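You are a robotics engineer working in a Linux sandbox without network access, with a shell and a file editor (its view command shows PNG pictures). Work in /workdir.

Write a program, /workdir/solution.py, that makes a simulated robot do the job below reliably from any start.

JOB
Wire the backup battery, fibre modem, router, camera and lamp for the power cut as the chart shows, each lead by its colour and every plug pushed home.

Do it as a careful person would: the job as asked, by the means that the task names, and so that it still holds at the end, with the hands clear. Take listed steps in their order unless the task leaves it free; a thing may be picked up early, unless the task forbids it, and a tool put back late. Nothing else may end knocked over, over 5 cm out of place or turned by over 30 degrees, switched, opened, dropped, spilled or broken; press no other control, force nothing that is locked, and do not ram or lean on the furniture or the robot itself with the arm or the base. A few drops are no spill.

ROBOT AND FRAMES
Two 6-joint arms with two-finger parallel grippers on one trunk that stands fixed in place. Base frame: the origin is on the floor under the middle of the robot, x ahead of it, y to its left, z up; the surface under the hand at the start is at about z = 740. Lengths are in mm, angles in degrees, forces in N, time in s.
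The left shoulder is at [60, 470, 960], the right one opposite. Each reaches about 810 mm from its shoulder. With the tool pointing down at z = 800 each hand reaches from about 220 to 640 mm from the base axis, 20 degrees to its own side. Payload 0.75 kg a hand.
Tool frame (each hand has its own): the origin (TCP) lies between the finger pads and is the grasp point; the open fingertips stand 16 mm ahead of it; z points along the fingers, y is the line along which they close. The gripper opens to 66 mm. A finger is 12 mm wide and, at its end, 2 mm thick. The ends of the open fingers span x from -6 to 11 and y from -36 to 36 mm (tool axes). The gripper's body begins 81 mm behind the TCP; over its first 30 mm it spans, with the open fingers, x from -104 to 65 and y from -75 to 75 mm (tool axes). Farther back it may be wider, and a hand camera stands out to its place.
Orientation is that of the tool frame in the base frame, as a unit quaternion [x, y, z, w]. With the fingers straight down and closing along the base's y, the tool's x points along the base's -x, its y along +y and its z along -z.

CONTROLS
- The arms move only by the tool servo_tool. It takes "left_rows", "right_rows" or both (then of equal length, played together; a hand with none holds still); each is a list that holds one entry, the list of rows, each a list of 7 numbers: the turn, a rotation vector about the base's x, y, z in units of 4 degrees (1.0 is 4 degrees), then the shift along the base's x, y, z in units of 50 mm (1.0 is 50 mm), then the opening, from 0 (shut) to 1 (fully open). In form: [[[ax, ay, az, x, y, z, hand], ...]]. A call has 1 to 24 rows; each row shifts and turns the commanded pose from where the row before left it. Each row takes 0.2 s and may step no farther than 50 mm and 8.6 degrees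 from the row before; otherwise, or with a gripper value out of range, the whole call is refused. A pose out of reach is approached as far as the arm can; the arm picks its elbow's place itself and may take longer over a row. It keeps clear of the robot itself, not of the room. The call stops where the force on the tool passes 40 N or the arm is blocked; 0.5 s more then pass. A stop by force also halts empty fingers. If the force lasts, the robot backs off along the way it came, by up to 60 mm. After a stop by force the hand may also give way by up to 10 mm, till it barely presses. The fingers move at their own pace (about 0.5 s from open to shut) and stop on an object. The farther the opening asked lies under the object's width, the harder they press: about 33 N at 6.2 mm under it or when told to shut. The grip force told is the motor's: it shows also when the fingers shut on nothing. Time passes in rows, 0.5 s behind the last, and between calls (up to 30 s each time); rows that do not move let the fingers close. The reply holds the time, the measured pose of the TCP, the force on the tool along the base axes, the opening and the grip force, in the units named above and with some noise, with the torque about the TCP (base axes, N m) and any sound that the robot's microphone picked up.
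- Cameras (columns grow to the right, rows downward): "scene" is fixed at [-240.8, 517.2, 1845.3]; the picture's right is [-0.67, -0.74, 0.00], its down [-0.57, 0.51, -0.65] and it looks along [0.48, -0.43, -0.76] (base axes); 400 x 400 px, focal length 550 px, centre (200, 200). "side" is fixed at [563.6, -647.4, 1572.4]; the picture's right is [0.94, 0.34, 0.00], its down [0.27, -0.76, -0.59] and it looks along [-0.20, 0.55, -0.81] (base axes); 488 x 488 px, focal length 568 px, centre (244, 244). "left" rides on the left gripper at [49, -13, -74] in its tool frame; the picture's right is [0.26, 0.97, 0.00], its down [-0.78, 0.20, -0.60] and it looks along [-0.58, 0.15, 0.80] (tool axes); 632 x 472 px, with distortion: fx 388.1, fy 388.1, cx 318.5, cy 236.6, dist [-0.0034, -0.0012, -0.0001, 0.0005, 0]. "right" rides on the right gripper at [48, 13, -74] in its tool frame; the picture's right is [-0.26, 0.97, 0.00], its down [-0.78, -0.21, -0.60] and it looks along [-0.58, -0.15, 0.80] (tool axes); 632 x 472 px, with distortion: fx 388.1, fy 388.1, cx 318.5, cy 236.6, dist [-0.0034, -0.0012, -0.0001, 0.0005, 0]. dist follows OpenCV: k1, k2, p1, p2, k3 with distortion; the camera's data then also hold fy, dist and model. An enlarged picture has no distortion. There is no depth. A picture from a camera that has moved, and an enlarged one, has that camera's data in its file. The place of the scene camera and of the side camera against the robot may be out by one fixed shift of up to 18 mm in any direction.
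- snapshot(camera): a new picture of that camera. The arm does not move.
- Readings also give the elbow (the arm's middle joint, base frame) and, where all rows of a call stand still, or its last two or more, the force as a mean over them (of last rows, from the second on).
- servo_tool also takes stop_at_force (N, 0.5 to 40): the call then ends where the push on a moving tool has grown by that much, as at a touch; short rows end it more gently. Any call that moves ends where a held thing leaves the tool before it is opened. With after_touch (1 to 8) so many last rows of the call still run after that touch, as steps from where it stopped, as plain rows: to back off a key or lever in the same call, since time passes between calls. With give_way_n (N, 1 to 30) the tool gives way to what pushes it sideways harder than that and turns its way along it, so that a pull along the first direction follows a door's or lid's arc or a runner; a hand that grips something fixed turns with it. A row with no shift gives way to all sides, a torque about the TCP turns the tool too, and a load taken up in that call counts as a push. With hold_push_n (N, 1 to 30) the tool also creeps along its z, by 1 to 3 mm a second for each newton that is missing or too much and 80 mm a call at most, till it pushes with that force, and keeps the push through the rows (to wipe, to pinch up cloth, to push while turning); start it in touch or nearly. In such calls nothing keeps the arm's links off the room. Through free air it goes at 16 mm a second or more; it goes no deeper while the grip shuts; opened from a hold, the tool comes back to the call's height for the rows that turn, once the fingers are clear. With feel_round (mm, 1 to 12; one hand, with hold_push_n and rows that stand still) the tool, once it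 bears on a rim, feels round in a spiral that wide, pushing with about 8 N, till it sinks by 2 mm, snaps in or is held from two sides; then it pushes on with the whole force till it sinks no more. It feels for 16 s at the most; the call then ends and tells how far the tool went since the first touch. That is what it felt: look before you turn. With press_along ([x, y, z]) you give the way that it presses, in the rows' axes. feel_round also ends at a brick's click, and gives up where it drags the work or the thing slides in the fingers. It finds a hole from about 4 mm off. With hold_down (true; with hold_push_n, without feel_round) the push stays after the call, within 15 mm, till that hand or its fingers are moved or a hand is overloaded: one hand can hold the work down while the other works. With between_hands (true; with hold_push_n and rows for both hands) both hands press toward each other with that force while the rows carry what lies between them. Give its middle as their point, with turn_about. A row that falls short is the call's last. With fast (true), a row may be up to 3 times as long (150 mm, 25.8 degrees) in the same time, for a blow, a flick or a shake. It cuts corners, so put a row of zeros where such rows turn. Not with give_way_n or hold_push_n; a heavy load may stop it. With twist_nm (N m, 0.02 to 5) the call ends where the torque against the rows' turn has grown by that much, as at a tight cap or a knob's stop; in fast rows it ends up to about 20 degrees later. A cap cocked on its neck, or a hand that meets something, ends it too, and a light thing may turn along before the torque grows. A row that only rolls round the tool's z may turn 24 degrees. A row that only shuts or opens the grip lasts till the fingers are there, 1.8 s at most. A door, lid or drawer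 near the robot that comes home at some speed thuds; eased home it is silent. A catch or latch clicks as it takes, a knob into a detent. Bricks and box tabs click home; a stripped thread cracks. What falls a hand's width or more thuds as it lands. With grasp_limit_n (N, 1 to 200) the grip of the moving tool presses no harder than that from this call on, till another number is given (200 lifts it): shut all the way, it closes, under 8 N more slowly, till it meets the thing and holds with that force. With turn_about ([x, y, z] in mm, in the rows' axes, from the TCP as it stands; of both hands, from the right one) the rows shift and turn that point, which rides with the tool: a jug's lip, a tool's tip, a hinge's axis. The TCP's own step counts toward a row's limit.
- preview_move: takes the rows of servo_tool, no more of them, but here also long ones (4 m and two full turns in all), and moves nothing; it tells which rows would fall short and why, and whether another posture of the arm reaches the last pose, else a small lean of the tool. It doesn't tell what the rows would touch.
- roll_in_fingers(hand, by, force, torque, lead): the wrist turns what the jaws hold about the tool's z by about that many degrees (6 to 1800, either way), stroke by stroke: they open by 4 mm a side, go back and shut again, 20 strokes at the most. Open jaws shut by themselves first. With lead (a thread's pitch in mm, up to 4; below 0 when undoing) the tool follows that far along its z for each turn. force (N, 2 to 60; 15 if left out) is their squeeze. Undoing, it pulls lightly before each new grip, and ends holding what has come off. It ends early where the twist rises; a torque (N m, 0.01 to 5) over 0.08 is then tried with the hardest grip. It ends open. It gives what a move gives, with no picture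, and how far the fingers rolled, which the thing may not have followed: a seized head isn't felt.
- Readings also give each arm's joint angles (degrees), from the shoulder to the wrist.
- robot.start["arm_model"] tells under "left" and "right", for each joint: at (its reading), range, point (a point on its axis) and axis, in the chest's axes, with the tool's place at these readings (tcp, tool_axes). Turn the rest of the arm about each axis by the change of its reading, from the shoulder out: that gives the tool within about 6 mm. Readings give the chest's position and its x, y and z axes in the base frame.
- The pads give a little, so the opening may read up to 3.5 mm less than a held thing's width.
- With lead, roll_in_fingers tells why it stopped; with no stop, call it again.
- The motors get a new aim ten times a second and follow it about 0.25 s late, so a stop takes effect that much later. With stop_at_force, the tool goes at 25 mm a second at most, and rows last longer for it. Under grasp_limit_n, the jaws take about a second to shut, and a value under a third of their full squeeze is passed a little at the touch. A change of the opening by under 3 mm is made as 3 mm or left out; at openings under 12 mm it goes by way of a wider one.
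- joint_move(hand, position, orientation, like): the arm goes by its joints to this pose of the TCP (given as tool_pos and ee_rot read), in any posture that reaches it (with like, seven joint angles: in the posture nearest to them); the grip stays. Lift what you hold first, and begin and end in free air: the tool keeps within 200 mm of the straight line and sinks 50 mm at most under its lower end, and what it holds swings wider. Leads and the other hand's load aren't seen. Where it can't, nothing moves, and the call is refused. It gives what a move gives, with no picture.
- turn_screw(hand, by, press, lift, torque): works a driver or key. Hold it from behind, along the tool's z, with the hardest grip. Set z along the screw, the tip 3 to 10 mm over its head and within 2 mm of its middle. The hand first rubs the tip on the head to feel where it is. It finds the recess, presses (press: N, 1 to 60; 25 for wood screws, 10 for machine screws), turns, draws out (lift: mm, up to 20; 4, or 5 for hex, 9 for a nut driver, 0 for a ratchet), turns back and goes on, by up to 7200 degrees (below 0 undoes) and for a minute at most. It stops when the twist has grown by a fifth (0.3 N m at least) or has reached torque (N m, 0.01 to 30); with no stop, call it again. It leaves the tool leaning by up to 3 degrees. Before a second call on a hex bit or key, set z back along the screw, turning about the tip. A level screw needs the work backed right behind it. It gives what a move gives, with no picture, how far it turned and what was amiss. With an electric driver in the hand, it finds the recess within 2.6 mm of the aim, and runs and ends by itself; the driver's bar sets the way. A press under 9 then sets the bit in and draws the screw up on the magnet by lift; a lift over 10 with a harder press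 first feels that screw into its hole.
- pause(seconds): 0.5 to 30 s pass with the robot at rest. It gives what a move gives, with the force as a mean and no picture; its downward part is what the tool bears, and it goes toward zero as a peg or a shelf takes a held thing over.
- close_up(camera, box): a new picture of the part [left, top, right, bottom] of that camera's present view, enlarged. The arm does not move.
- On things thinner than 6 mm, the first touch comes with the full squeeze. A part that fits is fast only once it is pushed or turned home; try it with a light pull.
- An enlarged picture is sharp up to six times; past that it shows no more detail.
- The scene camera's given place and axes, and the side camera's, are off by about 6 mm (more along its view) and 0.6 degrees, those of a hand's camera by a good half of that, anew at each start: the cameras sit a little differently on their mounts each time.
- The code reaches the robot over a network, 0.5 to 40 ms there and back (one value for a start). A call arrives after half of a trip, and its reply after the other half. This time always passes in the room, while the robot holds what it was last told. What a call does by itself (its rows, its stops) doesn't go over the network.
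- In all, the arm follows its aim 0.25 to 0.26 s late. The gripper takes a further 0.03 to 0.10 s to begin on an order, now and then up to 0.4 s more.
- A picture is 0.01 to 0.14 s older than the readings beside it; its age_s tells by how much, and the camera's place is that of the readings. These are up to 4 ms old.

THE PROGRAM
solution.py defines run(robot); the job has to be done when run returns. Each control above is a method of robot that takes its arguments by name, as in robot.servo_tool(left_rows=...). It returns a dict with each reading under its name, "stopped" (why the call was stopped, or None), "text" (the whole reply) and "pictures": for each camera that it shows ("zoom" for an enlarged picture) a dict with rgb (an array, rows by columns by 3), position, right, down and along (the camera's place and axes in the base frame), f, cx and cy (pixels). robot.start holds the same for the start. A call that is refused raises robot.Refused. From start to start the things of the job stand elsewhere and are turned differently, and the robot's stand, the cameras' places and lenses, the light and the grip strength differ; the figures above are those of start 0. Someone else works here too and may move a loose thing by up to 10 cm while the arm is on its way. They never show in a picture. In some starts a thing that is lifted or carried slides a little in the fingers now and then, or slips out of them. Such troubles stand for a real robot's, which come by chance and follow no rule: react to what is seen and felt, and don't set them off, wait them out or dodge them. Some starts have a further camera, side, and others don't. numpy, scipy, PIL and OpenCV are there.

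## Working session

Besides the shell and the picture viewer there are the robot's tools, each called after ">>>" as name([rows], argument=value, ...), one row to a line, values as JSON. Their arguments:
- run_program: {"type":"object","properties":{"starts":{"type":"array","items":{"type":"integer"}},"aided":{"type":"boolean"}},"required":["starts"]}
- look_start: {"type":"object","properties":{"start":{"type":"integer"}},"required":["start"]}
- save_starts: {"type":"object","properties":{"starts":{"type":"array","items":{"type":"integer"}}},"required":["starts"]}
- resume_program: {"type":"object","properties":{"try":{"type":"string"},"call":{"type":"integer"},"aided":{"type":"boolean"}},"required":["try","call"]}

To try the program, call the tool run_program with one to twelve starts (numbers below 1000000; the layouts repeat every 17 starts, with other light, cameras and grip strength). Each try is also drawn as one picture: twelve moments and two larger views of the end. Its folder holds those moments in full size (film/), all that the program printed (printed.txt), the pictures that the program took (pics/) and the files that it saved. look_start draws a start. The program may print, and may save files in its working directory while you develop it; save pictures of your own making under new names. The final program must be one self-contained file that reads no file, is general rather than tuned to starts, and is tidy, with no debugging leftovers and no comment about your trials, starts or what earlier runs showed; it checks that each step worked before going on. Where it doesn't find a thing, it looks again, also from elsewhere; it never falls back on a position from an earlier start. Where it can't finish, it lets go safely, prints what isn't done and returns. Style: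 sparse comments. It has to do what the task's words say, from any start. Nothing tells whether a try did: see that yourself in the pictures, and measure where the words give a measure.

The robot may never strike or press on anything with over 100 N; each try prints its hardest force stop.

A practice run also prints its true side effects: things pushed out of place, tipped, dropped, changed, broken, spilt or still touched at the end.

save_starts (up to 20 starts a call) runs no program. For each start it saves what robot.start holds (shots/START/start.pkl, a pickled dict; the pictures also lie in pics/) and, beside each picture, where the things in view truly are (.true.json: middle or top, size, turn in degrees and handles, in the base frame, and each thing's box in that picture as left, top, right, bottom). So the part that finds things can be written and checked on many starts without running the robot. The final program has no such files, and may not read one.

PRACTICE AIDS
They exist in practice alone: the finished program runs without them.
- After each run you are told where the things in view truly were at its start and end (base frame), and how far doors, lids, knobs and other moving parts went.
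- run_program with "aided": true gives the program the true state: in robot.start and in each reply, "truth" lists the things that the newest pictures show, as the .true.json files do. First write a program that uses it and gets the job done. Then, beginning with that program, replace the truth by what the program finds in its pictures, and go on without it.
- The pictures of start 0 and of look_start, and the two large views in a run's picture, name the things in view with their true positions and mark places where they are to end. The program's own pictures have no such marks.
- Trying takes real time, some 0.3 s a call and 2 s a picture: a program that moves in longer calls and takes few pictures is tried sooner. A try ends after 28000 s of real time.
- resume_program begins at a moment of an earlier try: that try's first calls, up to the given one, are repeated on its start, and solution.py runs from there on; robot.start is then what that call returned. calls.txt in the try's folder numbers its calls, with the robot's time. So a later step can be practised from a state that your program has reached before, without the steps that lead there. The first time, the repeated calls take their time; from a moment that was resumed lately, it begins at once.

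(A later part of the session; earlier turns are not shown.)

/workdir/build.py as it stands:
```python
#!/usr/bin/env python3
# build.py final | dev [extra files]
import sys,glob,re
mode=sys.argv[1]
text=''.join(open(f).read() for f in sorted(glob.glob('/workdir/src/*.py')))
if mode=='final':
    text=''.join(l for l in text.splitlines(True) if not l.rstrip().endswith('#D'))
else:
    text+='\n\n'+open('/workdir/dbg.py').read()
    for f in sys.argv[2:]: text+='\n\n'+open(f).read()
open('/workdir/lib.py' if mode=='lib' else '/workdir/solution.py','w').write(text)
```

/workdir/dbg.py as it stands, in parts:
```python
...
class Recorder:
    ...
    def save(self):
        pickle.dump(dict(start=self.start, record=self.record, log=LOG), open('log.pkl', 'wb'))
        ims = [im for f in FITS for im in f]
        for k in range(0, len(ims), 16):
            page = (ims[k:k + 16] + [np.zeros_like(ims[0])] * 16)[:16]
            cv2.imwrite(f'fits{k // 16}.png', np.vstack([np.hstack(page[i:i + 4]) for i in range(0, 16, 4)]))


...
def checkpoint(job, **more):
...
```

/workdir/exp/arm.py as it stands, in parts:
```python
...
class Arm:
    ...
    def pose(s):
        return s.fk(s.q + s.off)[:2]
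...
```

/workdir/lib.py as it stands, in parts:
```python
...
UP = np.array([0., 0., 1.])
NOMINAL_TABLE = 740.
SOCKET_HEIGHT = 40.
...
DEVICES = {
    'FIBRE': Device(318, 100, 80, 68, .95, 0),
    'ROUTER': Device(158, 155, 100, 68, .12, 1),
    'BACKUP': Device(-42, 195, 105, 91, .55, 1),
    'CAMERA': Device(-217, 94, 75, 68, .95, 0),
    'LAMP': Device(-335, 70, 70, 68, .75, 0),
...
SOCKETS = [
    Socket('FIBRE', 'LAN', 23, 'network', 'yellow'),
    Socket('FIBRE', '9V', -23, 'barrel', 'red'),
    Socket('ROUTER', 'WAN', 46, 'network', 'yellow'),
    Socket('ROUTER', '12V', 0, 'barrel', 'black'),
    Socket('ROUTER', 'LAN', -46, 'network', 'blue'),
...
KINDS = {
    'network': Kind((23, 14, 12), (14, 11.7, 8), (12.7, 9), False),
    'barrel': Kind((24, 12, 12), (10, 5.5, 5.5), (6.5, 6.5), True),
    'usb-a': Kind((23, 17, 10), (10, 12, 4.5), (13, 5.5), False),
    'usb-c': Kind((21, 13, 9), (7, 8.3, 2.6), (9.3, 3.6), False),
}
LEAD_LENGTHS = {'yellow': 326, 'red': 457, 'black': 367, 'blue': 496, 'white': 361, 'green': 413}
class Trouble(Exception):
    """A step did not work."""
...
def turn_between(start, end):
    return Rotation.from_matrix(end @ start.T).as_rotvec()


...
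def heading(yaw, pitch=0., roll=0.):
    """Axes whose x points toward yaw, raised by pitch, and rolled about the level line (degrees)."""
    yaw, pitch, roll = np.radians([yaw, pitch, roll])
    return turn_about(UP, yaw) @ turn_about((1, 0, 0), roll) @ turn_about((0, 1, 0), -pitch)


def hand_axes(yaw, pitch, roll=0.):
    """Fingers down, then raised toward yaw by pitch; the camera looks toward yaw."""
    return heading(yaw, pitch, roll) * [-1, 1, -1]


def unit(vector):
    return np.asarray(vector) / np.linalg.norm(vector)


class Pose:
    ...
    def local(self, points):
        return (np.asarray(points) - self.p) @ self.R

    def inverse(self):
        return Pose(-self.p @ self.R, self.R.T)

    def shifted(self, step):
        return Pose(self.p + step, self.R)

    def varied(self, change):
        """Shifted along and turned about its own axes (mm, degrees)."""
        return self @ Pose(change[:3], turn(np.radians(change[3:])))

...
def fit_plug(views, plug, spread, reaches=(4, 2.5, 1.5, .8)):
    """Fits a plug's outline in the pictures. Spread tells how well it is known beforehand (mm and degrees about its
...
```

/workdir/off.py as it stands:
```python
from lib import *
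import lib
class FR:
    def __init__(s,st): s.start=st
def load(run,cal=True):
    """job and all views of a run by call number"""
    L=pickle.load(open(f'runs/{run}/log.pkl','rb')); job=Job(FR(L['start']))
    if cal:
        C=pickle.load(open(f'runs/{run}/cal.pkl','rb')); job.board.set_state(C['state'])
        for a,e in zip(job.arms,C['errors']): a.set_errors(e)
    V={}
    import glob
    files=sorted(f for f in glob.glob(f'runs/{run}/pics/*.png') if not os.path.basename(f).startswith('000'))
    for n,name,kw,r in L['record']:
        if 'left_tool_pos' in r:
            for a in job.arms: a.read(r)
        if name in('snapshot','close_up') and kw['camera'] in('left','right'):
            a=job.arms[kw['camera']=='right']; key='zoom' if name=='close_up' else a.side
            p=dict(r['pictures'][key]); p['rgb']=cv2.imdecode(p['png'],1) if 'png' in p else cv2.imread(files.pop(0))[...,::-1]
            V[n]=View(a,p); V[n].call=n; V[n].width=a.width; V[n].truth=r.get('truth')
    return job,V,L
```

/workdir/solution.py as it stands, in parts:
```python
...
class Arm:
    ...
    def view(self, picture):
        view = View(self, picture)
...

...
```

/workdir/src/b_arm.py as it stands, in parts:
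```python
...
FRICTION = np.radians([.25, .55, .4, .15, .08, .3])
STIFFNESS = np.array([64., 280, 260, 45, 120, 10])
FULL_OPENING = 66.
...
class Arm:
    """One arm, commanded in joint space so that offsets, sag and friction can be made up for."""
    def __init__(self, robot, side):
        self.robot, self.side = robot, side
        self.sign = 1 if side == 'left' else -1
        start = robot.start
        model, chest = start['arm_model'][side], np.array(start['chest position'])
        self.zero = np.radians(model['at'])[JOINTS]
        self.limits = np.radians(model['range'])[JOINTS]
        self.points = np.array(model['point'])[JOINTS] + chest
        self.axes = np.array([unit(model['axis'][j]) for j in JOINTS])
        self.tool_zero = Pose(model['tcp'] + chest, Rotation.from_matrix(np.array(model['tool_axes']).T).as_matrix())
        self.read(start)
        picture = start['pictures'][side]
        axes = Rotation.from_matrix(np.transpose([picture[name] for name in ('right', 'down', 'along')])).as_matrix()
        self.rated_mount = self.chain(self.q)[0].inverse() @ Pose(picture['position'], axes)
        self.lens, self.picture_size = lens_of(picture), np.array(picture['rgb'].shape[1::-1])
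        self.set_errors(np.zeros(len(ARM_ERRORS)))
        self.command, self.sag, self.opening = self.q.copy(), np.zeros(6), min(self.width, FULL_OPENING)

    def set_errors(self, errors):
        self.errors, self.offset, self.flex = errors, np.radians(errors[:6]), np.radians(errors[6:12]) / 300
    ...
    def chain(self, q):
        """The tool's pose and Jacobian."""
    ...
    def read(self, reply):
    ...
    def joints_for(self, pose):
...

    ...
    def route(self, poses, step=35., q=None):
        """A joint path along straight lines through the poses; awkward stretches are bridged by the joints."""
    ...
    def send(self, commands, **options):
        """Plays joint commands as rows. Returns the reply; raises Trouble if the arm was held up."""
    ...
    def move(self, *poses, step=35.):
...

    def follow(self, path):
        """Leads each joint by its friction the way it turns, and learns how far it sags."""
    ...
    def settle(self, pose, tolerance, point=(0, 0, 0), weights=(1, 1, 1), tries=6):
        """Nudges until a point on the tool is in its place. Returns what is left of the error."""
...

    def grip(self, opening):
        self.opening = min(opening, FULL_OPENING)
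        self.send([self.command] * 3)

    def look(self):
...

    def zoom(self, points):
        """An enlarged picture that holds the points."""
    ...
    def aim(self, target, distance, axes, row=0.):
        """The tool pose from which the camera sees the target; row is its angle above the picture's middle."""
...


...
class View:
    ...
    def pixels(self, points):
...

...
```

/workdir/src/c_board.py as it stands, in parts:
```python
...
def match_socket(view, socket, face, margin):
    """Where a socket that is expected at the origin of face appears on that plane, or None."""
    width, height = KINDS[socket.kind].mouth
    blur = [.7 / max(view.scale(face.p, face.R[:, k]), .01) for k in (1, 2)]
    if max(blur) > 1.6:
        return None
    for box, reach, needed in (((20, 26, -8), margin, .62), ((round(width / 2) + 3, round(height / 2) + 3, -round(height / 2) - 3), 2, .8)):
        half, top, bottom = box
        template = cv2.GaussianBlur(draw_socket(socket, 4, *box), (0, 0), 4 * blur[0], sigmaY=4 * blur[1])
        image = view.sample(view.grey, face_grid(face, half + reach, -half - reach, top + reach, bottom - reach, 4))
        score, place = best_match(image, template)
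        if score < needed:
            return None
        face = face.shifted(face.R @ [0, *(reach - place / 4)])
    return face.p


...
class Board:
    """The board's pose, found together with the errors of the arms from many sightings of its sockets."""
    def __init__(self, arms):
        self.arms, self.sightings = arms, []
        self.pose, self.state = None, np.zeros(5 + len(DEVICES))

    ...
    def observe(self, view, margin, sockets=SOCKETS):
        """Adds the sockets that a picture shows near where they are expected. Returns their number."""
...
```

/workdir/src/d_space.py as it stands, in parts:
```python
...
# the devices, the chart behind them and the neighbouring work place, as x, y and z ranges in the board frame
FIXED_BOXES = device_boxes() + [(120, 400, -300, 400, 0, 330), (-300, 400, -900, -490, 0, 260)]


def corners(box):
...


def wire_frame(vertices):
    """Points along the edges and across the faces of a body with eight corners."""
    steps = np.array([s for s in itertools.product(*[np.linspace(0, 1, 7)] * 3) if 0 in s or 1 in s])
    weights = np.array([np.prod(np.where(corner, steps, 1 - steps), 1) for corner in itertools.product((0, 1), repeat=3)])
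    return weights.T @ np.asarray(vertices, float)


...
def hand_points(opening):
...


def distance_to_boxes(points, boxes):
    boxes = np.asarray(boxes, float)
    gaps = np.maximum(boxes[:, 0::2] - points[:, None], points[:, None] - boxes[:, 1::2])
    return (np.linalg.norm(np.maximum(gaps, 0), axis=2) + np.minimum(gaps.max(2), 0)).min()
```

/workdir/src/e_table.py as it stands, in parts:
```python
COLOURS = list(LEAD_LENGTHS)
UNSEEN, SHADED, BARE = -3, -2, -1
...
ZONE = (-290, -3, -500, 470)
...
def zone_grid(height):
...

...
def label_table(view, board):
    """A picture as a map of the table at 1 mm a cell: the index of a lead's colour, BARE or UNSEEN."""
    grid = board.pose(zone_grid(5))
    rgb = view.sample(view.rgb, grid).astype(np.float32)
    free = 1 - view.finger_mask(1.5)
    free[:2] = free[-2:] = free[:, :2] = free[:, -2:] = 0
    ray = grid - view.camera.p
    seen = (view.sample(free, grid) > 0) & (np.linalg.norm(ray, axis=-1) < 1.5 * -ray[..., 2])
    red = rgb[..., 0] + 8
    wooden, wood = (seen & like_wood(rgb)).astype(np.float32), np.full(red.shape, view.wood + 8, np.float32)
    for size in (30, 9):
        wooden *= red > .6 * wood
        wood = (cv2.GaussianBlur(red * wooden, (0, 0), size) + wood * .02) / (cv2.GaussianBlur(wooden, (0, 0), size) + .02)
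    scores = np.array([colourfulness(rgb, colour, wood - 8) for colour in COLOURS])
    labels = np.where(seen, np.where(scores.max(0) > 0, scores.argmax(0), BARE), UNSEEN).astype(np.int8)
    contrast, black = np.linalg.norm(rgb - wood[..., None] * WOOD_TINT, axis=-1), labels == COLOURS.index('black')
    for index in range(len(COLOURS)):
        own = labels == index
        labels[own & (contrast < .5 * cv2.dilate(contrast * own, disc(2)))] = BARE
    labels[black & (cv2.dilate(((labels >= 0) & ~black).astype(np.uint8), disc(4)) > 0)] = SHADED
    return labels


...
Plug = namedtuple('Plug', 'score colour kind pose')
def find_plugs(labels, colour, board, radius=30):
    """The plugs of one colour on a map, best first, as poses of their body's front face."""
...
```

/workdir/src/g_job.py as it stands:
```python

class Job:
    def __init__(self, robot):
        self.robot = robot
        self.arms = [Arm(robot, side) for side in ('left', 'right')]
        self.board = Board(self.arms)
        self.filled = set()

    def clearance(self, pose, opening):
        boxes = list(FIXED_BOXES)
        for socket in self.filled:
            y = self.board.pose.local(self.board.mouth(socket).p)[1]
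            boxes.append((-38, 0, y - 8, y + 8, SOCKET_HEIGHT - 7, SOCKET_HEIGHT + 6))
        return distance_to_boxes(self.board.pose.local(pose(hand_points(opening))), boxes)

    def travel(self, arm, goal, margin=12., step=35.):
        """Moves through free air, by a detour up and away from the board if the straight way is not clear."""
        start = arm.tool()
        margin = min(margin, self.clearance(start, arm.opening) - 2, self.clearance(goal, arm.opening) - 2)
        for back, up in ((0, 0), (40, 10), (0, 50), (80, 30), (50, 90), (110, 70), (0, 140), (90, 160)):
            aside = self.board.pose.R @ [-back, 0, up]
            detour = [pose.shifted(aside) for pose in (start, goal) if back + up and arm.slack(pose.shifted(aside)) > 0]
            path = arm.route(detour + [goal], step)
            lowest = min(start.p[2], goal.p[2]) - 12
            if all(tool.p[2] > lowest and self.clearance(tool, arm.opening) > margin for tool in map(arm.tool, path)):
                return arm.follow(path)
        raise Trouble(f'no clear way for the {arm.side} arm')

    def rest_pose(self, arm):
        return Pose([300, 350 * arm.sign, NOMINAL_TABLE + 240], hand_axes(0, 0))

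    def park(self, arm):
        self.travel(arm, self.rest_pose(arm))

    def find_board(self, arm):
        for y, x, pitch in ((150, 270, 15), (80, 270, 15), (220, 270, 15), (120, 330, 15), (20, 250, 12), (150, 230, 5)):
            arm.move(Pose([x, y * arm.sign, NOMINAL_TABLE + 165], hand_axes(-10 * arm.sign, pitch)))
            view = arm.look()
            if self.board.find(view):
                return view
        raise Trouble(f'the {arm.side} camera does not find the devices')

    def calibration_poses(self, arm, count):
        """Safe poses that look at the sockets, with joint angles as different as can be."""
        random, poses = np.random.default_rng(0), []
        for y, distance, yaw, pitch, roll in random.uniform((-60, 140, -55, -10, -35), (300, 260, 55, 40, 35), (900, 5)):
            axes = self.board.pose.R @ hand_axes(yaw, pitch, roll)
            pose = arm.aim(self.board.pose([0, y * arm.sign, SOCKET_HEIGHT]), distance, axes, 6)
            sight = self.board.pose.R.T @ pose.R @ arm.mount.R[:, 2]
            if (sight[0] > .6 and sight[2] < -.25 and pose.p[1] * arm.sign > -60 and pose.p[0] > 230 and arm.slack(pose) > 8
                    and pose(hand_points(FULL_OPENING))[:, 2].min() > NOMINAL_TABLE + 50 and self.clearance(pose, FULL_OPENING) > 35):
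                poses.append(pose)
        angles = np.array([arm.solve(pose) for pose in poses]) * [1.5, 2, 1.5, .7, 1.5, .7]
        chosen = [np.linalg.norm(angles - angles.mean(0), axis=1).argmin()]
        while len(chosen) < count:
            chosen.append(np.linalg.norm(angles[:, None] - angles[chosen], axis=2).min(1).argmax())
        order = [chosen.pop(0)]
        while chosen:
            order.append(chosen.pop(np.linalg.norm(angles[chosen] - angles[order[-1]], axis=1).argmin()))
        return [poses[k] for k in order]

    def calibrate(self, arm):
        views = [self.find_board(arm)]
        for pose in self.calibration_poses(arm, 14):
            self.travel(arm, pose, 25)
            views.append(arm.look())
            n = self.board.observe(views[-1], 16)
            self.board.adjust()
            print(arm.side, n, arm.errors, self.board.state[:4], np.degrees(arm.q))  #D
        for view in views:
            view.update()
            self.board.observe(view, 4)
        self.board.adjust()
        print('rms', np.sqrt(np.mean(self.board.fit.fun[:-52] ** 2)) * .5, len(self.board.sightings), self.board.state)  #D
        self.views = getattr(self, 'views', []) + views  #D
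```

View /workdir/v/a.png

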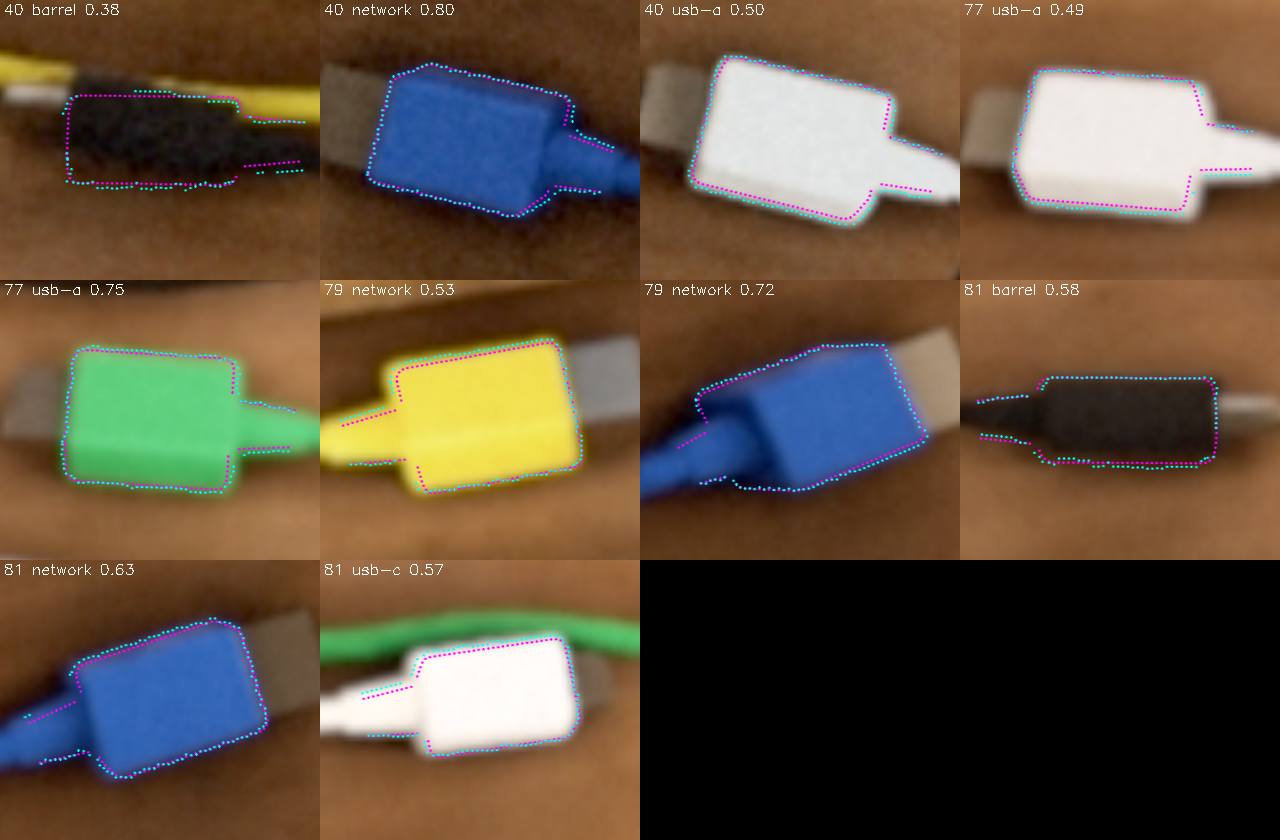

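```bash
cd /workdir && python3 - <<'E'
s=open('src/c_board.py').read()
s=s.replace("        self.arms, self.sightings = arms, []\n","        self.arms, self.sightings, self.filled = arms, [], set()\n")
open('src/c_board.py','w').write(s)
s=open('src/d_space.py').read()
s=s.replace("(-300, 400, -900, -490, 0, 260)]\n","(-300, 400, -900, -490, 0, 260)]\nROBOT_BODY = (-400, 168, -700, 700, 0, 905)\n")
s+='''

def clearance(board, tool, opening):
    """How far a hand keeps from the devices, the plugs in them and the robot's own body."""
    boxes, points = list(FIXED_BOXES), tool(hand_points(opening))
    for socket in board.filled:
        y = DEVICES[socket.device].y + socket.y
        boxes.append((-38, 0, y - 9, y + 9, SOCKET_HEIGHT - 7, SOCKET_HEIGHT + 6))
    return min(distance_to_boxes(board.pose.local(points), boxes), distance_to_boxes(points, [ROBOT_BODY]))
'''
s=s.replace("np.linspace(0, 1, 7)","np.linspace(0, 1, 6)")
s=s.replace("""    gaps = np.maximum(boxes[:, 0::2] - points[:, None], points[:, None] - boxes[:, 1::2])
""","""    roughly = np.maximum(boxes[:, 0::2] - points.max(0), points.min(0) - boxes[:, 1::2]).max(1)
    if roughly.min() > 40:
        return roughly.min()
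    boxes = boxes[roughly <= 40]
    gaps = np.maximum(boxes[:, 0::2] - points[:, None], points[:, None] - boxes[:, 1::2])
""").replace("return (np.linalg.norm(np.maximum(gaps, 0), axis=2) + np.minimum(gaps.max(2), 0)).min()","return min(40, (np.linalg.norm(np.maximum(gaps, 0), axis=2) + np.minimum(gaps.max(2), 0)).min())").replace("        return roughly.min()\n","        return 40\n")
open('src/d_space.py','w').write(s)
s=open('src/e_table.py').read()
s=s.replace("""    free[:2] =""","""    for socket in board.filled:
        around = board.mouth(socket)(corners((-34, 0, -11, 11, -8, 8)))
        if view.camera.local(around)[:, 2].min() > 20:
            cv2.fillConvexPoly(free, cv2.convexHull(view.pixels(around).round().astype(np.int32)), 0)
    free[:2] =""")
open('src/e_table.py','w').write(s)
s=open('src/b_arm.py').read()
s=s.replace('''    def grip(self''','''    def lean(self, pose, direction, force, point):
        """Aims at a pose and presses along a direction through a point on the tool, without being bent off it."""
        q = self.joints_for(pose)
        tool, jacobian = self.chain(q + self.offset)
        torque = jacobian.T @ np.r_[direction, np.cross(tool.R @ point, direction)] * force / 1000
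        rates = np.linalg.lstsq(jacobian, np.r_[direction, 0, 0, 0], rcond=1e-4)[0]
        command = q + self.sag + FRICTION * np.tanh(rates / 3e-4) + torque / STIFFNESS
        return self.send([(self.command + command) / 2, command, command, command])

    def grip(self''')
open('src/b_arm.py','w').write(s)
E
cat > src/f_plan.py <<'E'


# back: from the plug's front to the fingertips; rise: their height over its underside; flip: 180 to face the cable
Hold = namedtuple('Hold', 'back pitch roll rise flip play')
Plan = namedtuple('Plan', 'cost arm plug hold socket spot')
FINGERTIP = np.array([3.5, 0, 16])
GATE = np.array([-75., 0, 20])
FIRM_HOLDS = [Hold(back, pitch, roll, .7, 0, play) for back in (12, 9, 16) for pitch in (25, 20, 30, 15, 35, 40, 45)
              for roll in (0, -10, 10, -20, 20) for play in (6, 3)]
LOOSE_HOLDS = [Hold(back, pitch, roll, rise, flip, play) for back, rise in ((12, .7), (5, .7), (18, .7), (12, 4.3), (30, .3), (42, 0))
               for pitch in (10, -10, 30) for roll in (0, -15, 15, -30, 30) for flip in (0, 180) for play in (6, 3)]


def held_width(kind, hold):
    length, width, _ = KINDS[kind].body
    return width if hold.back < length + 3 else 6 if hold.back < length + 14 else 4


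def opening_for(kind, hold):
    return held_width(kind, hold) + 2 * hold.play


def grasp_pose(plug, hold):
    """The tool's pose for a hold on a plug that lies on the table."""
    forward, height = plug.pose.R[:, 0], KINDS[plug.kind].body[2]
    slope = np.degrees(np.arcsin(forward[2])) * (hold.back < 25) * (-1 if hold.flip else 1)
    axes = hand_axes(plug.pose.yaw + hold.flip, hold.pitch + slope, hold.roll)
    above = hold.rise + 5 * abs(axes[2, 0]) + opening_for(plug.kind, hold) / 2 * abs(axes[2, 1])
    return Pose(plug.pose([-hold.back, 0, 0]) + UP * (above - height / 2) - axes @ FINGERTIP, axes)


def nominal_in_hand(kind, hold):
    """A plug's pose in the tool's frame once the fingers have squared it."""
    plug = Plug(1, None, kind, Pose(np.zeros(3), np.eye(3)))
    return grasp_pose(plug, hold._replace(roll=0)).inverse()


def backed_off(tool, distance):
    return tool.shifted(-tool.R[:, 2] * distance)


class Planner:
    """Chooses the next plug, the arm and the hold, and where to lay a plug that cannot go straight to its socket."""

    def __init__(self, board, labels, setbacks):
        self.board, self.labels, self.setbacks, self.known = board, labels, setbacks, {}

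    def cells(self, points):
        index = (self.board.pose.local(points)[..., :2] - ZONE[0::2]).round().astype(int)
        inside = ((index >= 0) & (index < self.labels.shape)).all(-1)
        index = np.clip(index, 0, np.array(self.labels.shape) - 1)
        return np.where(inside, self.labels[index[..., 0], index[..., 1]], UNSEEN)

    def patch(self, pose, along, across):
        x, y = np.meshgrid(np.arange(*along), np.r_[np.arange(*across), -np.arange(*across)], indexing='ij')
        return self.cells(pose(np.stack([x, y, 0 * x], -1)))

    def clutter(self, plug, hold):
        """The area of other cables that the fingers would land on or pinch."""
        half, own = held_width(plug.kind, hold) / 2, COLOURS.index(plug.colour)
        along = -hold.back - 6, -hold.back + 7
        middle, beside = self.patch(plug.pose, along, (.5, half + 3)), self.patch(plug.pose, along, (half + 3, half + hold.play + 3.5))
        on_top = self.patch(plug.pose, along, (.5, half - 1))
        area = ((middle >= 0) & (middle != own)).sum() + (beside >= 0).sum()
        if hold.rise > 4:
            area = .15 * area + 2 * ((on_top >= 0) & (on_top != own)).sum()
        return area + (300 if (on_top == own).mean() < .25 else 0)

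    def strain(self, arm, tools, opening, needed=3.):
        """A cost for poses near the arm's limits or near an obstacle; infinite if there is no room."""
        slack = min(arm.slack(tool) for tool in tools)
        room = min(clearance(self.board, tool, opening) for tool in tools) if slack > 0 else 0
        return np.inf if slack <= 0 or room < needed else max(0, 12 - slack) + max(0, 7 - room)

    def plugging_strain(self, arm, socket, hold):
        key = arm.side, socket, hold.back, hold.pitch
        if key not in self.known:
            home = self.board.mouth(socket) @ nominal_in_hand(socket.kind, hold).inverse()
            ways = [home.shifted(self.board.pose.R @ step) for step in ((0, 0, 0), (-30, 0, 0), GATE)]
            self.known[key] = self.strain(arm, ways, KINDS[socket.kind].body[1] + 6, 1.5)
        return self.known[key]

    def picking_strain(self, arm, plug, hold):
        tool = grasp_pose(plug, hold)
        return self.strain(arm, [tool, backed_off(tool, 30), backed_off(tool, 30).shifted(UP * 30)], opening_for(plug.kind, hold))

    def ranked(self, plug, socket, arms, holds, awkwardness):
        """Arms and holds with what they cost before the reach is checked, cheapest first."""
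        clutter, options = {}, []
        for arm, hold in itertools.product(arms, holds):
            key = hold.back, hold.rise, hold.play
            if key not in clutter:
                clutter[key] = self.clutter(plug, hold)
            tried = sum((10 if (side, failed.back) == (arm.side, hold.back) else 0) + (6 if failed.pitch == hold.pitch else 0)
                        for place, side, failed in self.setbacks if place == socket)
            options.append((awkwardness(hold) + clutter[key] / 2 + tried, arm, hold))
        return sorted(options, key=lambda option: option[0])

    def direct(self, plug, socket, arms, limit=45.):
        best = Plan(limit, None, plug, None, socket, None)
        for cost, arm, hold in self.ranked(plug, socket, arms, FIRM_HOLDS, lambda hold: abs(hold.back - 12) + abs(hold.pitch - 25) / 3
                                           + abs(hold.roll) / 2 + (6 - hold.play)):
            cost += self.plugging_strain(arm, socket, hold) if cost < best.cost else 0
            cost += self.picking_strain(arm, plug, hold) if cost < best.cost else 0
            if cost < best.cost:
                best = best._replace(cost=cost, arm=arm, hold=hold)
        return best if best.arm else None

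    def spots(self, plug, socket):
        """Free places from which a plug can go straight to its socket, with a cost for each, cheapest first."""
        own, start, mouth = COLOURS.index(plug.colour), self.board.pose.inverse() @ plug.pose, self.board.mouth(socket)
        anchors = [self.board.mouth(other)([-35, 0, 0]) for other in self.board.filled if other.colour == plug.colour]
        places = []
        for x, y, yaw in itertools.product(range(-190, -60, 15), range(-400, 360, 20), range(-90, 91, 30)):
            spot = self.board.pose @ Pose([x, y, KINDS[plug.kind].body[2] / 2], heading(yaw))
            moved = np.hypot(x - start.p[0], y - start.p[1])
            if 25 < moved < 420 and all(np.linalg.norm(spot([-35, 0, 0]) - anchor) < LEAD_LENGTHS[plug.colour] - 50 for anchor in anchors):
                cells = self.patch(spot, (-40, 20, 2), (1, 22, 2))
                turned = abs((yaw - start.yaw + 180) % 360 - 180)
                places.append((((cells >= 0) & (cells != own)).sum() / 3 + (cells == UNSEEN).mean() * 20 + moved / 25 + turned / 15
                               + np.linalg.norm(spot.p - mouth.p) / 50, spot))
        return sorted(places, key=lambda place: place[0])

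    def convenient(self, plug, socket):
        """Whether some arm can pick a plug and plug it in with room to spare, even if it lands a little turned."""
        holds = [hold for hold in FIRM_HOLDS if hold.back == 12 and hold.roll == 0 and hold.play == 6]
        landings = [plug._replace(pose=plug.pose.varied(np.r_[0, 0, 0, 0, 0, yaw])) for yaw in (0, -15, 15)]
        return any(self.plugging_strain(arm, socket, hold) < 12 and all(self.picking_strain(arm, landed, hold) < 8 for landed in landings)
                   for arm in self.board.arms for hold in holds)

    def relay(self, plug, socket, arms):
        """A plan to take a plug by any hold and lay it where it is easy to take."""
        options = []
        for cost, arm, hold in self.ranked(plug, socket, arms, LOOSE_HOLDS, lambda hold: abs(hold.back - 12) / 3 + abs(hold.pitch - 10) / 8
                                           + abs(hold.roll) / 4 + hold.rise * 2 + hold.flip / 30 + (6 - hold.play)):
            if sum(option[1] is arm for option in options) < 5:
                cost += self.picking_strain(arm, plug, hold)
                options += [(cost, arm, hold)] if cost < np.inf else []
        best = Plan(np.inf, None, plug, None, socket, None)
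        options.sort(key=lambda option: option[0])
        for spot_cost, spot in self.spots(plug, socket) if options else []:
            if spot_cost + options[0][0] > best.cost:
                break
            laid = plug._replace(pose=spot)
            for cost, arm, hold in options:
                cost += spot_cost + (self.picking_strain(arm, laid, hold) if cost + spot_cost < best.cost else 0)
                if cost < best.cost:
                    if not self.convenient(laid, socket):
                        break
                    best = best._replace(cost=cost, arm=arm, hold=hold, spot=spot)
        return best if best.arm else None

    def pairs(self):
        """The plugs on the table with the sockets that they are meant for."""
        pairs = []
        for colour in COLOURS:
            sockets = [socket for socket in SOCKETS if socket.colour == colour and socket not in self.board.filled]
            plugs = find_plugs(self.labels, colour, self.board)[:len(sockets)] if sockets else []
            if len({socket.kind for socket in sockets}) == 2:
                plugs.sort(key=lambda plug: -(self.patch(plug.pose, (-22, 0), (.5, 10)) == COLOURS.index(colour)).sum())
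                sockets = sockets if len(plugs) == 2 else [socket for socket in sockets for plug in plugs if plug.kind == socket.kind]
            elif len(plugs) == len(sockets):
                plugs.sort(key=lambda plug: -plug.pose.p[1])
            else:
                sockets = sockets[::1 if plugs and plugs[0].pose.yaw > 0 else -1]
            pairs += [(plug._replace(kind=socket.kind), socket) for plug, socket in zip(plugs, sockets)]
        return pairs

    def next_plan(self):
        """Finishes a lead before the next, and takes leads near the board first, before others are laid over them."""
        pairs, begun = self.pairs(), {socket.colour for socket in self.board.filled}
        depth = {plug.colour: max(self.board.pose.local(other.pose.p)[0] for other, _ in pairs if other.colour == plug.colour)
                 for plug, _ in pairs}
        options = []
        for plug, socket in pairs:
            plan = self.direct(plug, socket, self.board.arms)
            order = (-100 * (plug.colour in begun) - depth[plug.colour] / 2 + (plan.cost if plan else 45) / 2
                     + 30 * sum(place == socket for place, _, _ in self.setbacks) + 100 * max(0, .7 - plug.score))
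            options.append((order, plug, socket, plan))
            print(f'   option {socket.device} {socket.label} {plug.colour} {plug.score:.2f}', self.board.pose.local(plug.pose.p)[:2], round(plug.pose.yaw), round(order), plan and (round(plan.cost), plan.arm.side, tuple(plan.hold)))  #D
        for _, plug, socket, plan in sorted(options, key=lambda option: option[0]):
            plan = plan or self.relay(plug, socket, self.board.arms)
            if plan:
                return plan
        return None
E
./build.py lib; cat > t13.py <<'E'
from off import *
for s in map(int,sys.argv[1:]):
    job,V,L=load(f'011_start{s}'); b=job.board
    sv=[l[1] for l in L['log'] if l[0]=='survey']
    M=np.full(zone_grid(0).shape[:2],UNSEEN,np.int8); best=np.full(M.shape,1e9)
    for n in sv:
        v=V[n]; lab=label_table(v,b); d=np.linalg.norm((b.pose(zone_grid(0))-v.camera.p)[...,:2],axis=-1); k=(lab!=UNSEEN)&(d<best); M[k]=lab[k]; best[k]=d[k]
    P=Planner(b,M,[]); t=time.time(); print('start',s); p=P.next_plan(); print('%.1fs'%(time.time()-t),p.socket)
    for plug,sock in P.pairs():
        if not P.direct(plug,sock,job.arms):
            t=time.time(); r=P.relay(plug,sock,job.arms); print('  relay',sock[:2],'%.1fs'%(time.time()-t),r and (round(r.cost),r.arm.side,tuple(r.hold),b.pose.local(r.spot.p)[:2],round(r.spot.yaw)))
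E
python3 t13.py 0 3 5
```

```text
start 0
   option FIBRE LAN yellow 0.85 [-93.2  280.44] 96 11 (2, 'left', (12, 25, 0, 0.7, 0, 6))
   option ROUTER WAN yellow 0.82 [ -20.32 -101.51] -66 29 (39, 'left', (16, 45, 20, 0.7, 0, 6))
   option FIBRE 9V red 0.87 [-209.  312.] 90 105 (2, 'left', (12, 25, 0, 0.7, 0, 6))
   option BACKUP 9V red 0.80 [-223.49 -207.74] -102 106 (3, 'right', (12, 25, 0, 0.7, 0, 6))
   option ROUTER 12V black 0.86 [-145.25  244.93] 96 60 (2, 'left', (12, 25, 0, 0.7, 0, 6))
   option BACKUP 12V black 0.87 [-118. -184.] -90 60 (2, 'right', (12, 25, 0, 0.7, 0, 6))
   option ROUTER LAN blue 0.93 [-182.   185.5] 90 92 (2, 'left', (12, 25, 0, 0.7, 0, 6))
   option CAMERA LAN blue 0.85 [-202.  -371.5] -90 93 (4, 'right', (12, 30, 0, 0.7, 0, 6))
   option BACKUP USB A white 0.79 [-88.2  143.44] 96 26 (21, 'right', (12, 30, -10, 0.7, 0, 6))
   option CAMERA 5V white 0.89 [ -31.82 -278.27] -78 24 (16, 'right', (12, 25, 20, 0.7, 0, 6))
   option BACKUP USB B green 0.93 [-167.    58.5] 90 84 (2, 'right', (12, 25, 0, 0.7, 0, 6))
   option LAMP 5V green 0.92 [-171.  -416.5] -90 88 (9, 'right', (12, 20, 0, 0.7, 0, 6))
1.7s Socket(device='FIBRE', label='LAN', y=23, kind='network', colour='yellow')
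start 3
   option FIBRE LAN yellow 0.77 [-28.  337.5] 90 22 (25, 'left', (12, 25, -20, 0.7, 0, 6))
   option ROUTER WAN yellow 0.76 [-20.  -50.5] -90 33 None
   option FIBRE 9V red 0.86 [-123.  343.] 90 62 (2, 'left', (12, 25, 0, 0.7, 0, 6))
   option BACKUP 9V red 0.75 [-147.25 -177.93] -96 62 (2, 'right', (12, 25, 0, 0.7, 0, 6))
   option ROUTER 12V black 0.75 [-39. 236.] 90 30 (20, 'left', (12, 20, -20, 0.7, 0, 6))
   option BACKUP 12V black 0.89 [ -74.49 -190.74] -102 42 None
   option ROUTER LAN blue 0.85 [-255.2   304.44] 96 122 (8, 'left', (12, 30, 0, 0.7, 0, 6))
   option CAMERA LAN blue 0.92 [-237.  -254.5] -90 119 (2, 'right', (12, 25, 0, 0.7, 0, 6))
   option BACKUP USB A white 0.88 [-94.8  162.44] 84 52 (8, 'right', (12, 40, 0, 0.7, 0, 6))
   option CAMERA 5V white 0.86 [-132.1  -261.44] -96 62 (30, 'right', (12, 25, 0, 0.7, 0, 6))
   option BACKUP USB B green 0.79 [-71.8   99.44] 84 47 (21, 'right', (12, 25, -10, 0.7, 0, 6))
   option LAMP 5V green 0.90 [-153.24 -365.99] -108 38 (5, 'right', (12, 25, 0, 0.7, 0, 6))
2.1s Socket(device='FIBRE', label='LAN', y=23, kind='network', colour='yellow')
  relay ('ROUTER', 'WAN') 0.5s (31, 'right', (30, -10, 30, 0.3, 0, 6), array([-175.,  -40.]), -90)
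  relay ('BACKUP', '12V') 0.4s (10, 'right', (12, 10, 0, 0.7, 0, 6), array([ -85., -240.]), -90)
start 5
   option FIBRE LAN yellow 0.84 [-69.39 304.25] 101 38 (11, 'left', (12, 25, 0, 0.7, 0, 6))
   option ROUTER WAN yellow 0.73 [-65.  -80.5] -91 47 (29, 'left', (12, 25, 20, 0.7, 0, 6))
   option FIBRE 9V red 0.81 [-181.75  233.93] 83 92 (2, 'left', (12, 25, 0, 0.7, 0, 6))
   option BACKUP 9V red 0.87 [-245.   -275.39] -121 113 None
   option ROUTER 12V black 0.84 [-109.25  274.93] 95 36 (2, 'left', (12, 25, 0, 0.7, 0, 6))
   option BACKUP 12V black 0.86 [ -70.49 -145.74] -103 47 (23, 'left', (12, 30, 20, 0.7, 0, 6))
   option ROUTER LAN blue 0.90 [-245.2   165.44] 95 88 (2, 'left', (12, 25, 0, 0.7, 0, 6))
   option CAMERA LAN blue 0.92 [-174.8  -386.44] -85 88 (2, 'right', (12, 25, 0, 0.7, 0, 6))
   option BACKUP USB A white 0.80 [-19.8  -22.56] 83 29 (39, 'right', (16, 25, -20, 0.7, 0, 6))
   option CAMERA 5V white 0.92 [ -57.2  -446.44] -97 14 (9, 'right', (12, 30, 10, 0.7, 0, 6))
   option BACKUP USB B green 0.93 [-160.39  111.25] 101 44 (22, 'right', (12, 35, -20, 0.7, 0, 6))
   option LAMP 5V green 0.89 [ -65.82 -353.27] -79 34 (2, 'right', (12, 25, 0, 0.7, 0, 6))
2.1s Socket(device='CAMERA', label='5V', y=-23, kind='usb-c', colour='white')
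  relay ('BACKUP', '9V') 0.4s (16, 'right', (12, -10, 0, 0.7, 0, 6), array([-175., -180.]), -91)
```

```bash
cd /workdir && python3 - <<'E'
s=open('src/c_board.py').read()
s=s.replace("""    for box, reach, needed in (((20, 26, -8), margin, .62), ((round(width / 2) + 3, round(height / 2) + 3, -round(height / 2) - 3), 2, .8)):
""","""    with_label, mouth_alone = (20, 26, -8), (round(width / 2) + 3, round(height / 2) + 3, -round(height / 2) - 3)
    for box, reach, needed in [(with_label, margin, .62)] * (margin > 3) + [(mouth_alone, min(margin, 3), .8)]:
""")
open('src/c_board.py','w').write(s)
s=open('src/d_space.py').read()
s=s.replace("def clearance(board, tool, opening):","def clearance(board, tool, opening, load=np.zeros((0, 3))):").replace("tool(hand_points(opening))\n    for","tool(np.vstack([hand_points(opening), load]))\n    for")
open('src/d_space.py','w').write(s)
s=open('src/b_arm.py').read()
s=s.replace("np.zeros(6), min(self.width, FULL_OPENING)\n","np.zeros(6), min(self.width, FULL_OPENING)\n        self.load = np.zeros((0, 3))\n")
open('src/b_arm.py','w').write(s)
s=open('src/g_job.py').read()
i=s.index("class Job:"); j=s.index("    def find_board")
s=s[:i]+'''class Job:
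    def __init__(self, robot):
        self.robot = robot
        self.arms = [Arm(robot, side) for side in ('left', 'right')]
        self.board, self.active = Board(self.arms), self.arms[1]
        self.labels, self.setbacks = None, []

    def travel(self, arm, goal, margin=12., step=35.):
        """Moves through free air, by a detour up and away from the board if the straight way is not clear."""
        def room(tool):
            return clearance(self.board, tool, max(arm.opening, arm.width), arm.load)

        self.use(arm)
        start = arm.tool()
        margin, lowest = min(margin, room(start) - 2, room(goal) - 2), min(start.p[2], goal.p[2]) - 12
        for back, up in ((0, 0), (40, 10), (0, 50), (80, 30), (50, 90), (-40, 50), (110, 70), (0, 140), (90, 160)):
            aside = self.board.pose.R @ [-back, 0, up]
            detour = [pose.shifted(aside) for pose in (start, goal) if back + up and arm.slack(pose.shifted(aside)) > 0]
            path = arm.route(detour + [goal], step)
            if all(tool.p[2] > lowest and room(tool) > margin for tool in map(arm.tool, path)):
                return arm.follow(path)
        raise Trouble(f'no clear way for the {arm.side} arm')

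    def park(self, arm):
        arm.opening, rest = FULL_OPENING, Pose([300, 350 * arm.sign, NOMINAL_TABLE + 240], hand_axes(0, 0))
        if self.board.pose is None:
            arm.move(rest)
        else:
            self.travel(arm, rest)

    def use(self, arm):
        if self.active is not arm:
            self.park(self.active)
            self.active = arm

'''+s[j:]
s=s.replace("self.clearance(pose, FULL_OPENING) > 35","clearance(self.board, pose, FULL_OPENING) > 35").replace("        for y, x, pitch in ((150","        self.use(arm)\n        for y, x, pitch in ((150")
s=s.replace("        self.views = getattr(self, 'views', []) + views  #D\n","").replace("            n = self.board.observe(views[-1], 16)","            self.board.observe(views[-1], 16)").replace("            print(arm.side, n, arm.errors, self.board.state[:4], np.degrees(arm.q))  #D\n","")
s+='''
    def viewpoint(self, target, distance, arms, yaw=0., pitch=-20.):
        """The arm and pose nearest to a wish from which the camera looks down on a target."""
        options = [(abs(turned) / 10 + abs(raised) / 5 + abs(rolled) / 4 + abs(farther) * 30, arm,
                    arm.aim(target, distance * (1 + farther), hand_axes(yaw + turned, pitch + raised, rolled)))
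                   for turned in (0, -15, 15, -30, 30, -50, 50, -90, 90) for raised in (0, 10, 20, 32) for rolled in (0, -15, 15)
                   for farther in (0, .25) for arm in arms]
        best = np.inf, None, None
        for cost, arm, pose in sorted(options, key=lambda option: option[0]):
            if cost >= best[0]:
                break
            slack = arm.slack(pose)
            if (slack > 2 and cost + max(0, 12 - slack) < best[0] and clearance(self.board, pose, FULL_OPENING) > 12
                    and pose(hand_points(FULL_OPENING))[:, 2].min() > self.board.pose.p[2] + 55):
                best = cost + max(0, 12 - slack), arm, pose
        if best[1] is None:
            raise Trouble('a place cannot be looked at')
        return best[1:]

    def survey(self, shift=(0, 0)):
        """Maps the table in front of the board."""
        stations = [self.viewpoint(self.board.pose([shift[0] - 125, y + shift[1], 0]), 270, self.arms) for y in range(-410, 401, 135)]
        stations.sort(key=lambda station: abs(station[1].p[1]) if station[0] is self.active else 2000 - abs(station[1].p[1]))
        grid = self.board.pose(zone_grid(0))
        self.labels, nearest = np.full(grid.shape[:2], UNSEEN, np.int8), np.full(grid.shape[:2], np.inf)
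        for arm, pose in stations:
            arm.opening = FULL_OPENING
            self.travel(arm, pose, step=42)
            view = arm.look()
            labels, distance = label_table(view, self.board), np.linalg.norm(grid - view.camera.p, axis=-1)
            better = (labels != UNSEEN) & (distance < nearest)
            self.labels[better], nearest[better] = labels[better], distance[better]
        show_map(self)  #D

    def planner(self):
        return Planner(self.board, self.labels, self.setbacks)

    def inspect(self, plan):
        """Looks at a plug from close above. Returns the picture and a plan that is based on it."""
        arm, plug = plan.arm, plan.plug
        arm.opening = FULL_OPENING
        self.travel(*self.viewpoint(plug.pose([-12, 0, 0]), 160, [arm], plug.pose.yaw + plan.hold.flip))
        view = arm.zoom(plug.pose(corners((-58, 32, -35, 35, 0, 0))))
        labels = label_table(view, self.board)
        self.labels = np.where(labels == UNSEEN, self.labels, labels)
        near = [found for found in find_plugs(labels, plug.colour, self.board) if np.linalg.norm(found.pose.p - plug.pose.p) < 30]
        if not near:
            raise Trouble(f'the {plug.colour} plug is no longer where it was')
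        plug = fit_plug([view], near[0]._replace(kind=plug.kind), np.array([3, 3, 1.5, 2, 3, 8]))
        plan = self.planner().direct(plug, plan.socket, [arm], 55) or self.planner().relay(plug, plan.socket, [arm])
        if plan is None:
            raise Trouble(f'there is no room to take the {plug.colour} plug')
        return view, plan

    def close_look(self, arm, plug):
        length = KINDS[plug.kind].body[0]
        return arm.zoom(plug.pose(corners((-length - 14, 12, -13, 13, -10, 10))))

    def close_on(self, arm, plug, hold):
        """Goes down round a plug and shuts. Returns the plug's pose in the tool's frame."""
        tool = grasp_pose(plug, hold)
        arm.settle(backed_off(tool, 14), .9, FINGERTIP, tries=3)
        arm.settle(tool, .9, FINGERTIP, tries=2)
        print('   at grasp', tool.local(arm.tool()(FINGERTIP)) - FINGERTIP, arm.force)  #D
        arm.grip(0)
        width = held_width(plug.kind, hold)
        print('   grip', arm.width, width, tool.local(arm.tool()(FINGERTIP)) - FINGERTIP, arm.force)  #D
        if not max(width - 3.6, 1.2) < arm.width < width + 1.5:
            raise Trouble(f'the fingers did not shut on the {plug.colour} plug alone')
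        lying = arm.tool().inverse() @ plug.pose
        forward, across = unit(lying.R[:, 0] * [1, 0, 1]), np.array([0, np.sign(lying.R[1, 1]), 0])
        in_hand = Pose(lying.p * [1, 0, 1], np.transpose([forward, across, np.cross(forward, across)]))
        arm.load = in_hand(corners((0, KINDS[plug.kind].tip[0], -6, 6, -4, 4)))
        return in_hand

    def pick(self, plan, above):
        arm, plug, hold = plan.arm, plan.plug, plan.hold
        arm.opening = opening_for(plug.kind, hold)
        self.travel(arm, backed_off(grasp_pose(plug, hold), 30))
        plug = fit_plug([above, self.close_look(arm, plug)], plug, np.array([2, 2, 2, 4, 5, 4]))
        if plug.score < .25:
            raise Trouble(f'the {plug.colour} plug is not where it was')
        in_hand = self.close_on(arm, plug, hold)
        print('   plug at', self.board.pose.local(plug.pose.p), 'in hand', in_hand.p)  #D
        fit_plug([self.close_look(arm, plug)], plug._replace(pose=arm.tool() @ in_hand), HELD_SPREAD, (2, 1.2, .8))  #D
        tool = arm.tool()
        arm.move(backed_off(tool, 30), backed_off(tool, 30).shifted(UP * 30), step=15)
        return in_hand

    def let_go(self, arm, opening):
        arm.grip(opening)
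        arm.load = np.zeros((0, 3))
        arm.move(backed_off(arm.tool(), 38), step=14)

    def lay_down(self, plan):
        arm, tool = plan.arm, grasp_pose(plan.plug._replace(pose=plan.spot), plan.hold)
        self.travel(arm, backed_off(tool, 30).shifted(UP * 30), step=25)
        arm.move(backed_off(tool, 10), tool.shifted(UP * 1.5), step=15)
        self.let_go(arm, opening_for(plan.plug.kind, plan.hold) + 6)

    def line_up(self, arm, socket, plug, in_hand):
        """Brings a held plug before its socket and measures both. Returns the socket's pose and the plug's in the hand."""
        mouth = self.board.mouth(socket)
        gate = (mouth @ in_hand.inverse()).shifted(mouth.R @ (GATE - [0, 17 * arm.sign, 0]))
        self.travel(arm, gate, step=25)
        held = plug._replace(pose=arm.tool() @ in_hand)
        view = arm.zoom(np.vstack([held.pose(corners((-36, 10, -12, 12, -9, 9))), mouth(corners((0, 0, -14, 14, -10, 12)))]))
        held = fit_plug([view], held, HELD_SPREAD, (3, 2, 1.2, .8))
        if held.score < .2:
            raise Trouble(f'the {plug.colour} plug has slipped')
        place = match_socket(view, socket, mouth, 3)
        print('   socket', None if place is None else mouth.local(place), arm.width)  #D
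        return mouth if place is None else Pose(place, mouth.R), view.tool.inverse() @ held.pose

    def push_home(self, arm, socket, mouth, in_hand):
        length, axis = KINDS[socket.kind].tip[0], mouth.R[:, 0]
        tip, home = in_hand([length, 0, 0]), mouth @ in_hand.inverse()
        arm.move(home.shifted(-axis * (length + 22)), step=20)
        error = arm.settle(home.shifted(-axis * (length + 4)), .4, tip, (.3, 1, 1))
        print('   settled', error)  #D
        for force in (0, 1, 2, 3, 4, 6, 8, 10, 12, 14, 16, 18, 20, 22, 24, 26, 28, 30, 32, 34):
            depth = mouth.local(arm.tool()(in_hand.p))[0]
            reply = arm.lean(home.shifted(axis * (depth + 2)), axis, force, tip)
            print('   push', force, mouth.local(arm.tool()(tip)) - [length, 0, 0], np.degrees(turn_between(home.R, arm.tool().R)), arm.force, arm.width)  #D
            if 'snap' in reply['text'] or 'click' in reply['text']:
                break
        arm.lean(home.shifted(axis * mouth.local(arm.tool()(in_hand.p))[0]), axis, 0, tip)

    def gap_at(self, socket, arms):
        """How far a socket's plug stands out from home, seen from above; None if there is none."""
        mouth = self.board.mouth(socket)
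        for arm in arms:
            arm.opening = FULL_OPENING
        arm, pose = self.viewpoint(mouth([-12, 0, 0]), 150, arms, 0, -10)
        self.travel(arm, pose)
        plug = Plug(0, socket.colour, socket.kind, mouth)
        plug = fit_plug([self.close_look(arm, plug)], plug, np.array([6, .5, .4, 1, 1, 1]), (5, 3, 1.5, .8))
        return -mouth.local(plug.pose.p)[0] if plug.score > .25 else None

    def carry_out(self, plan):
        above, plan = self.inspect(plan)
        print('PLAN', self.robot.calls, plan.socket, round(plan.cost), plan.arm.side, tuple(plan.hold), plan.spot and self.board.pose.local(plan.spot.p))  #D
        arm, socket, in_hand = plan.arm, plan.socket, self.pick(plan, above)
        if plan.spot is not None:
            return self.lay_down(plan)
        mouth, in_hand = self.line_up(arm, socket, plan.plug, in_hand)
        checkpoint(self, arm=arm, socket=socket, mouth=mouth, in_hand=in_hand, plug=plan.plug)  #D
        self.push_home(arm, socket, mouth, in_hand)
        self.let_go(arm, KINDS[socket.kind].body[1] + 12)
        self.board.filled.add(socket)
        print('   gap', self.gap_at(socket, [arm]))
'''
s=s.replace("\n\nclass Job:","\n\nHELD_SPREAD = np.array([1.2, .4, .7, 1.5, 3, 1.5])\n\n\nclass Job:")
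open('src/g_job.py','w').write(s)
s=open('dbg.py').read()
s+='''

PAL = np.array([(0, 255, 255), (0, 0, 255), (0, 0, 0), (255, 80, 0), (255, 255, 255), (0, 200, 0), (90, 90, 90), (40, 70, 110), (60, 100, 150)], 'u1')


def show_map(job):
    im = PAL[job.labels][::-1, ::-1].copy(); cv2.putText(im, str(job.robot.calls), (3, 280), 0, .6, (255, 255, 255))
    cv2.imwrite(f'map{job.robot.calls:04d}.png', im)
'''
open('dbg.py','w').write(s)
E
cat > exp/r3.py <<'E'
def run(robot):
    import traceback
    robot = Recorder(robot); t = time.time()
    sys.stdout = open('dbg.txt', 'w', buffering=1)
    try:
        job = Job(robot)
        for arm in job.arms:
            job.calibrate(arm)
        pickle.dump(dict(state=job.board.state, errors=[a.errors for a in job.arms]), open('cal.pkl', 'wb'))
        for k in range(7):
            job.survey(); checkpoint(job)
            plan = job.planner().next_plan()
            try:
                job.carry_out(plan)
            except Trouble as e:
                print('TROUBLE', robot.calls, e); job.setbacks.append((plan.socket, plan.arm.side, plan.hold))
                if plan.arm.opening < 60: job.let_go(plan.arm, 35)
            print('time', time.time() - t)
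    except Exception:
        print(traceback.format_exc())
    finally:
        robot.save(); sys.stdout.flush()
E
./build.py dev exp/r3.py
```

```text
(no output)
```

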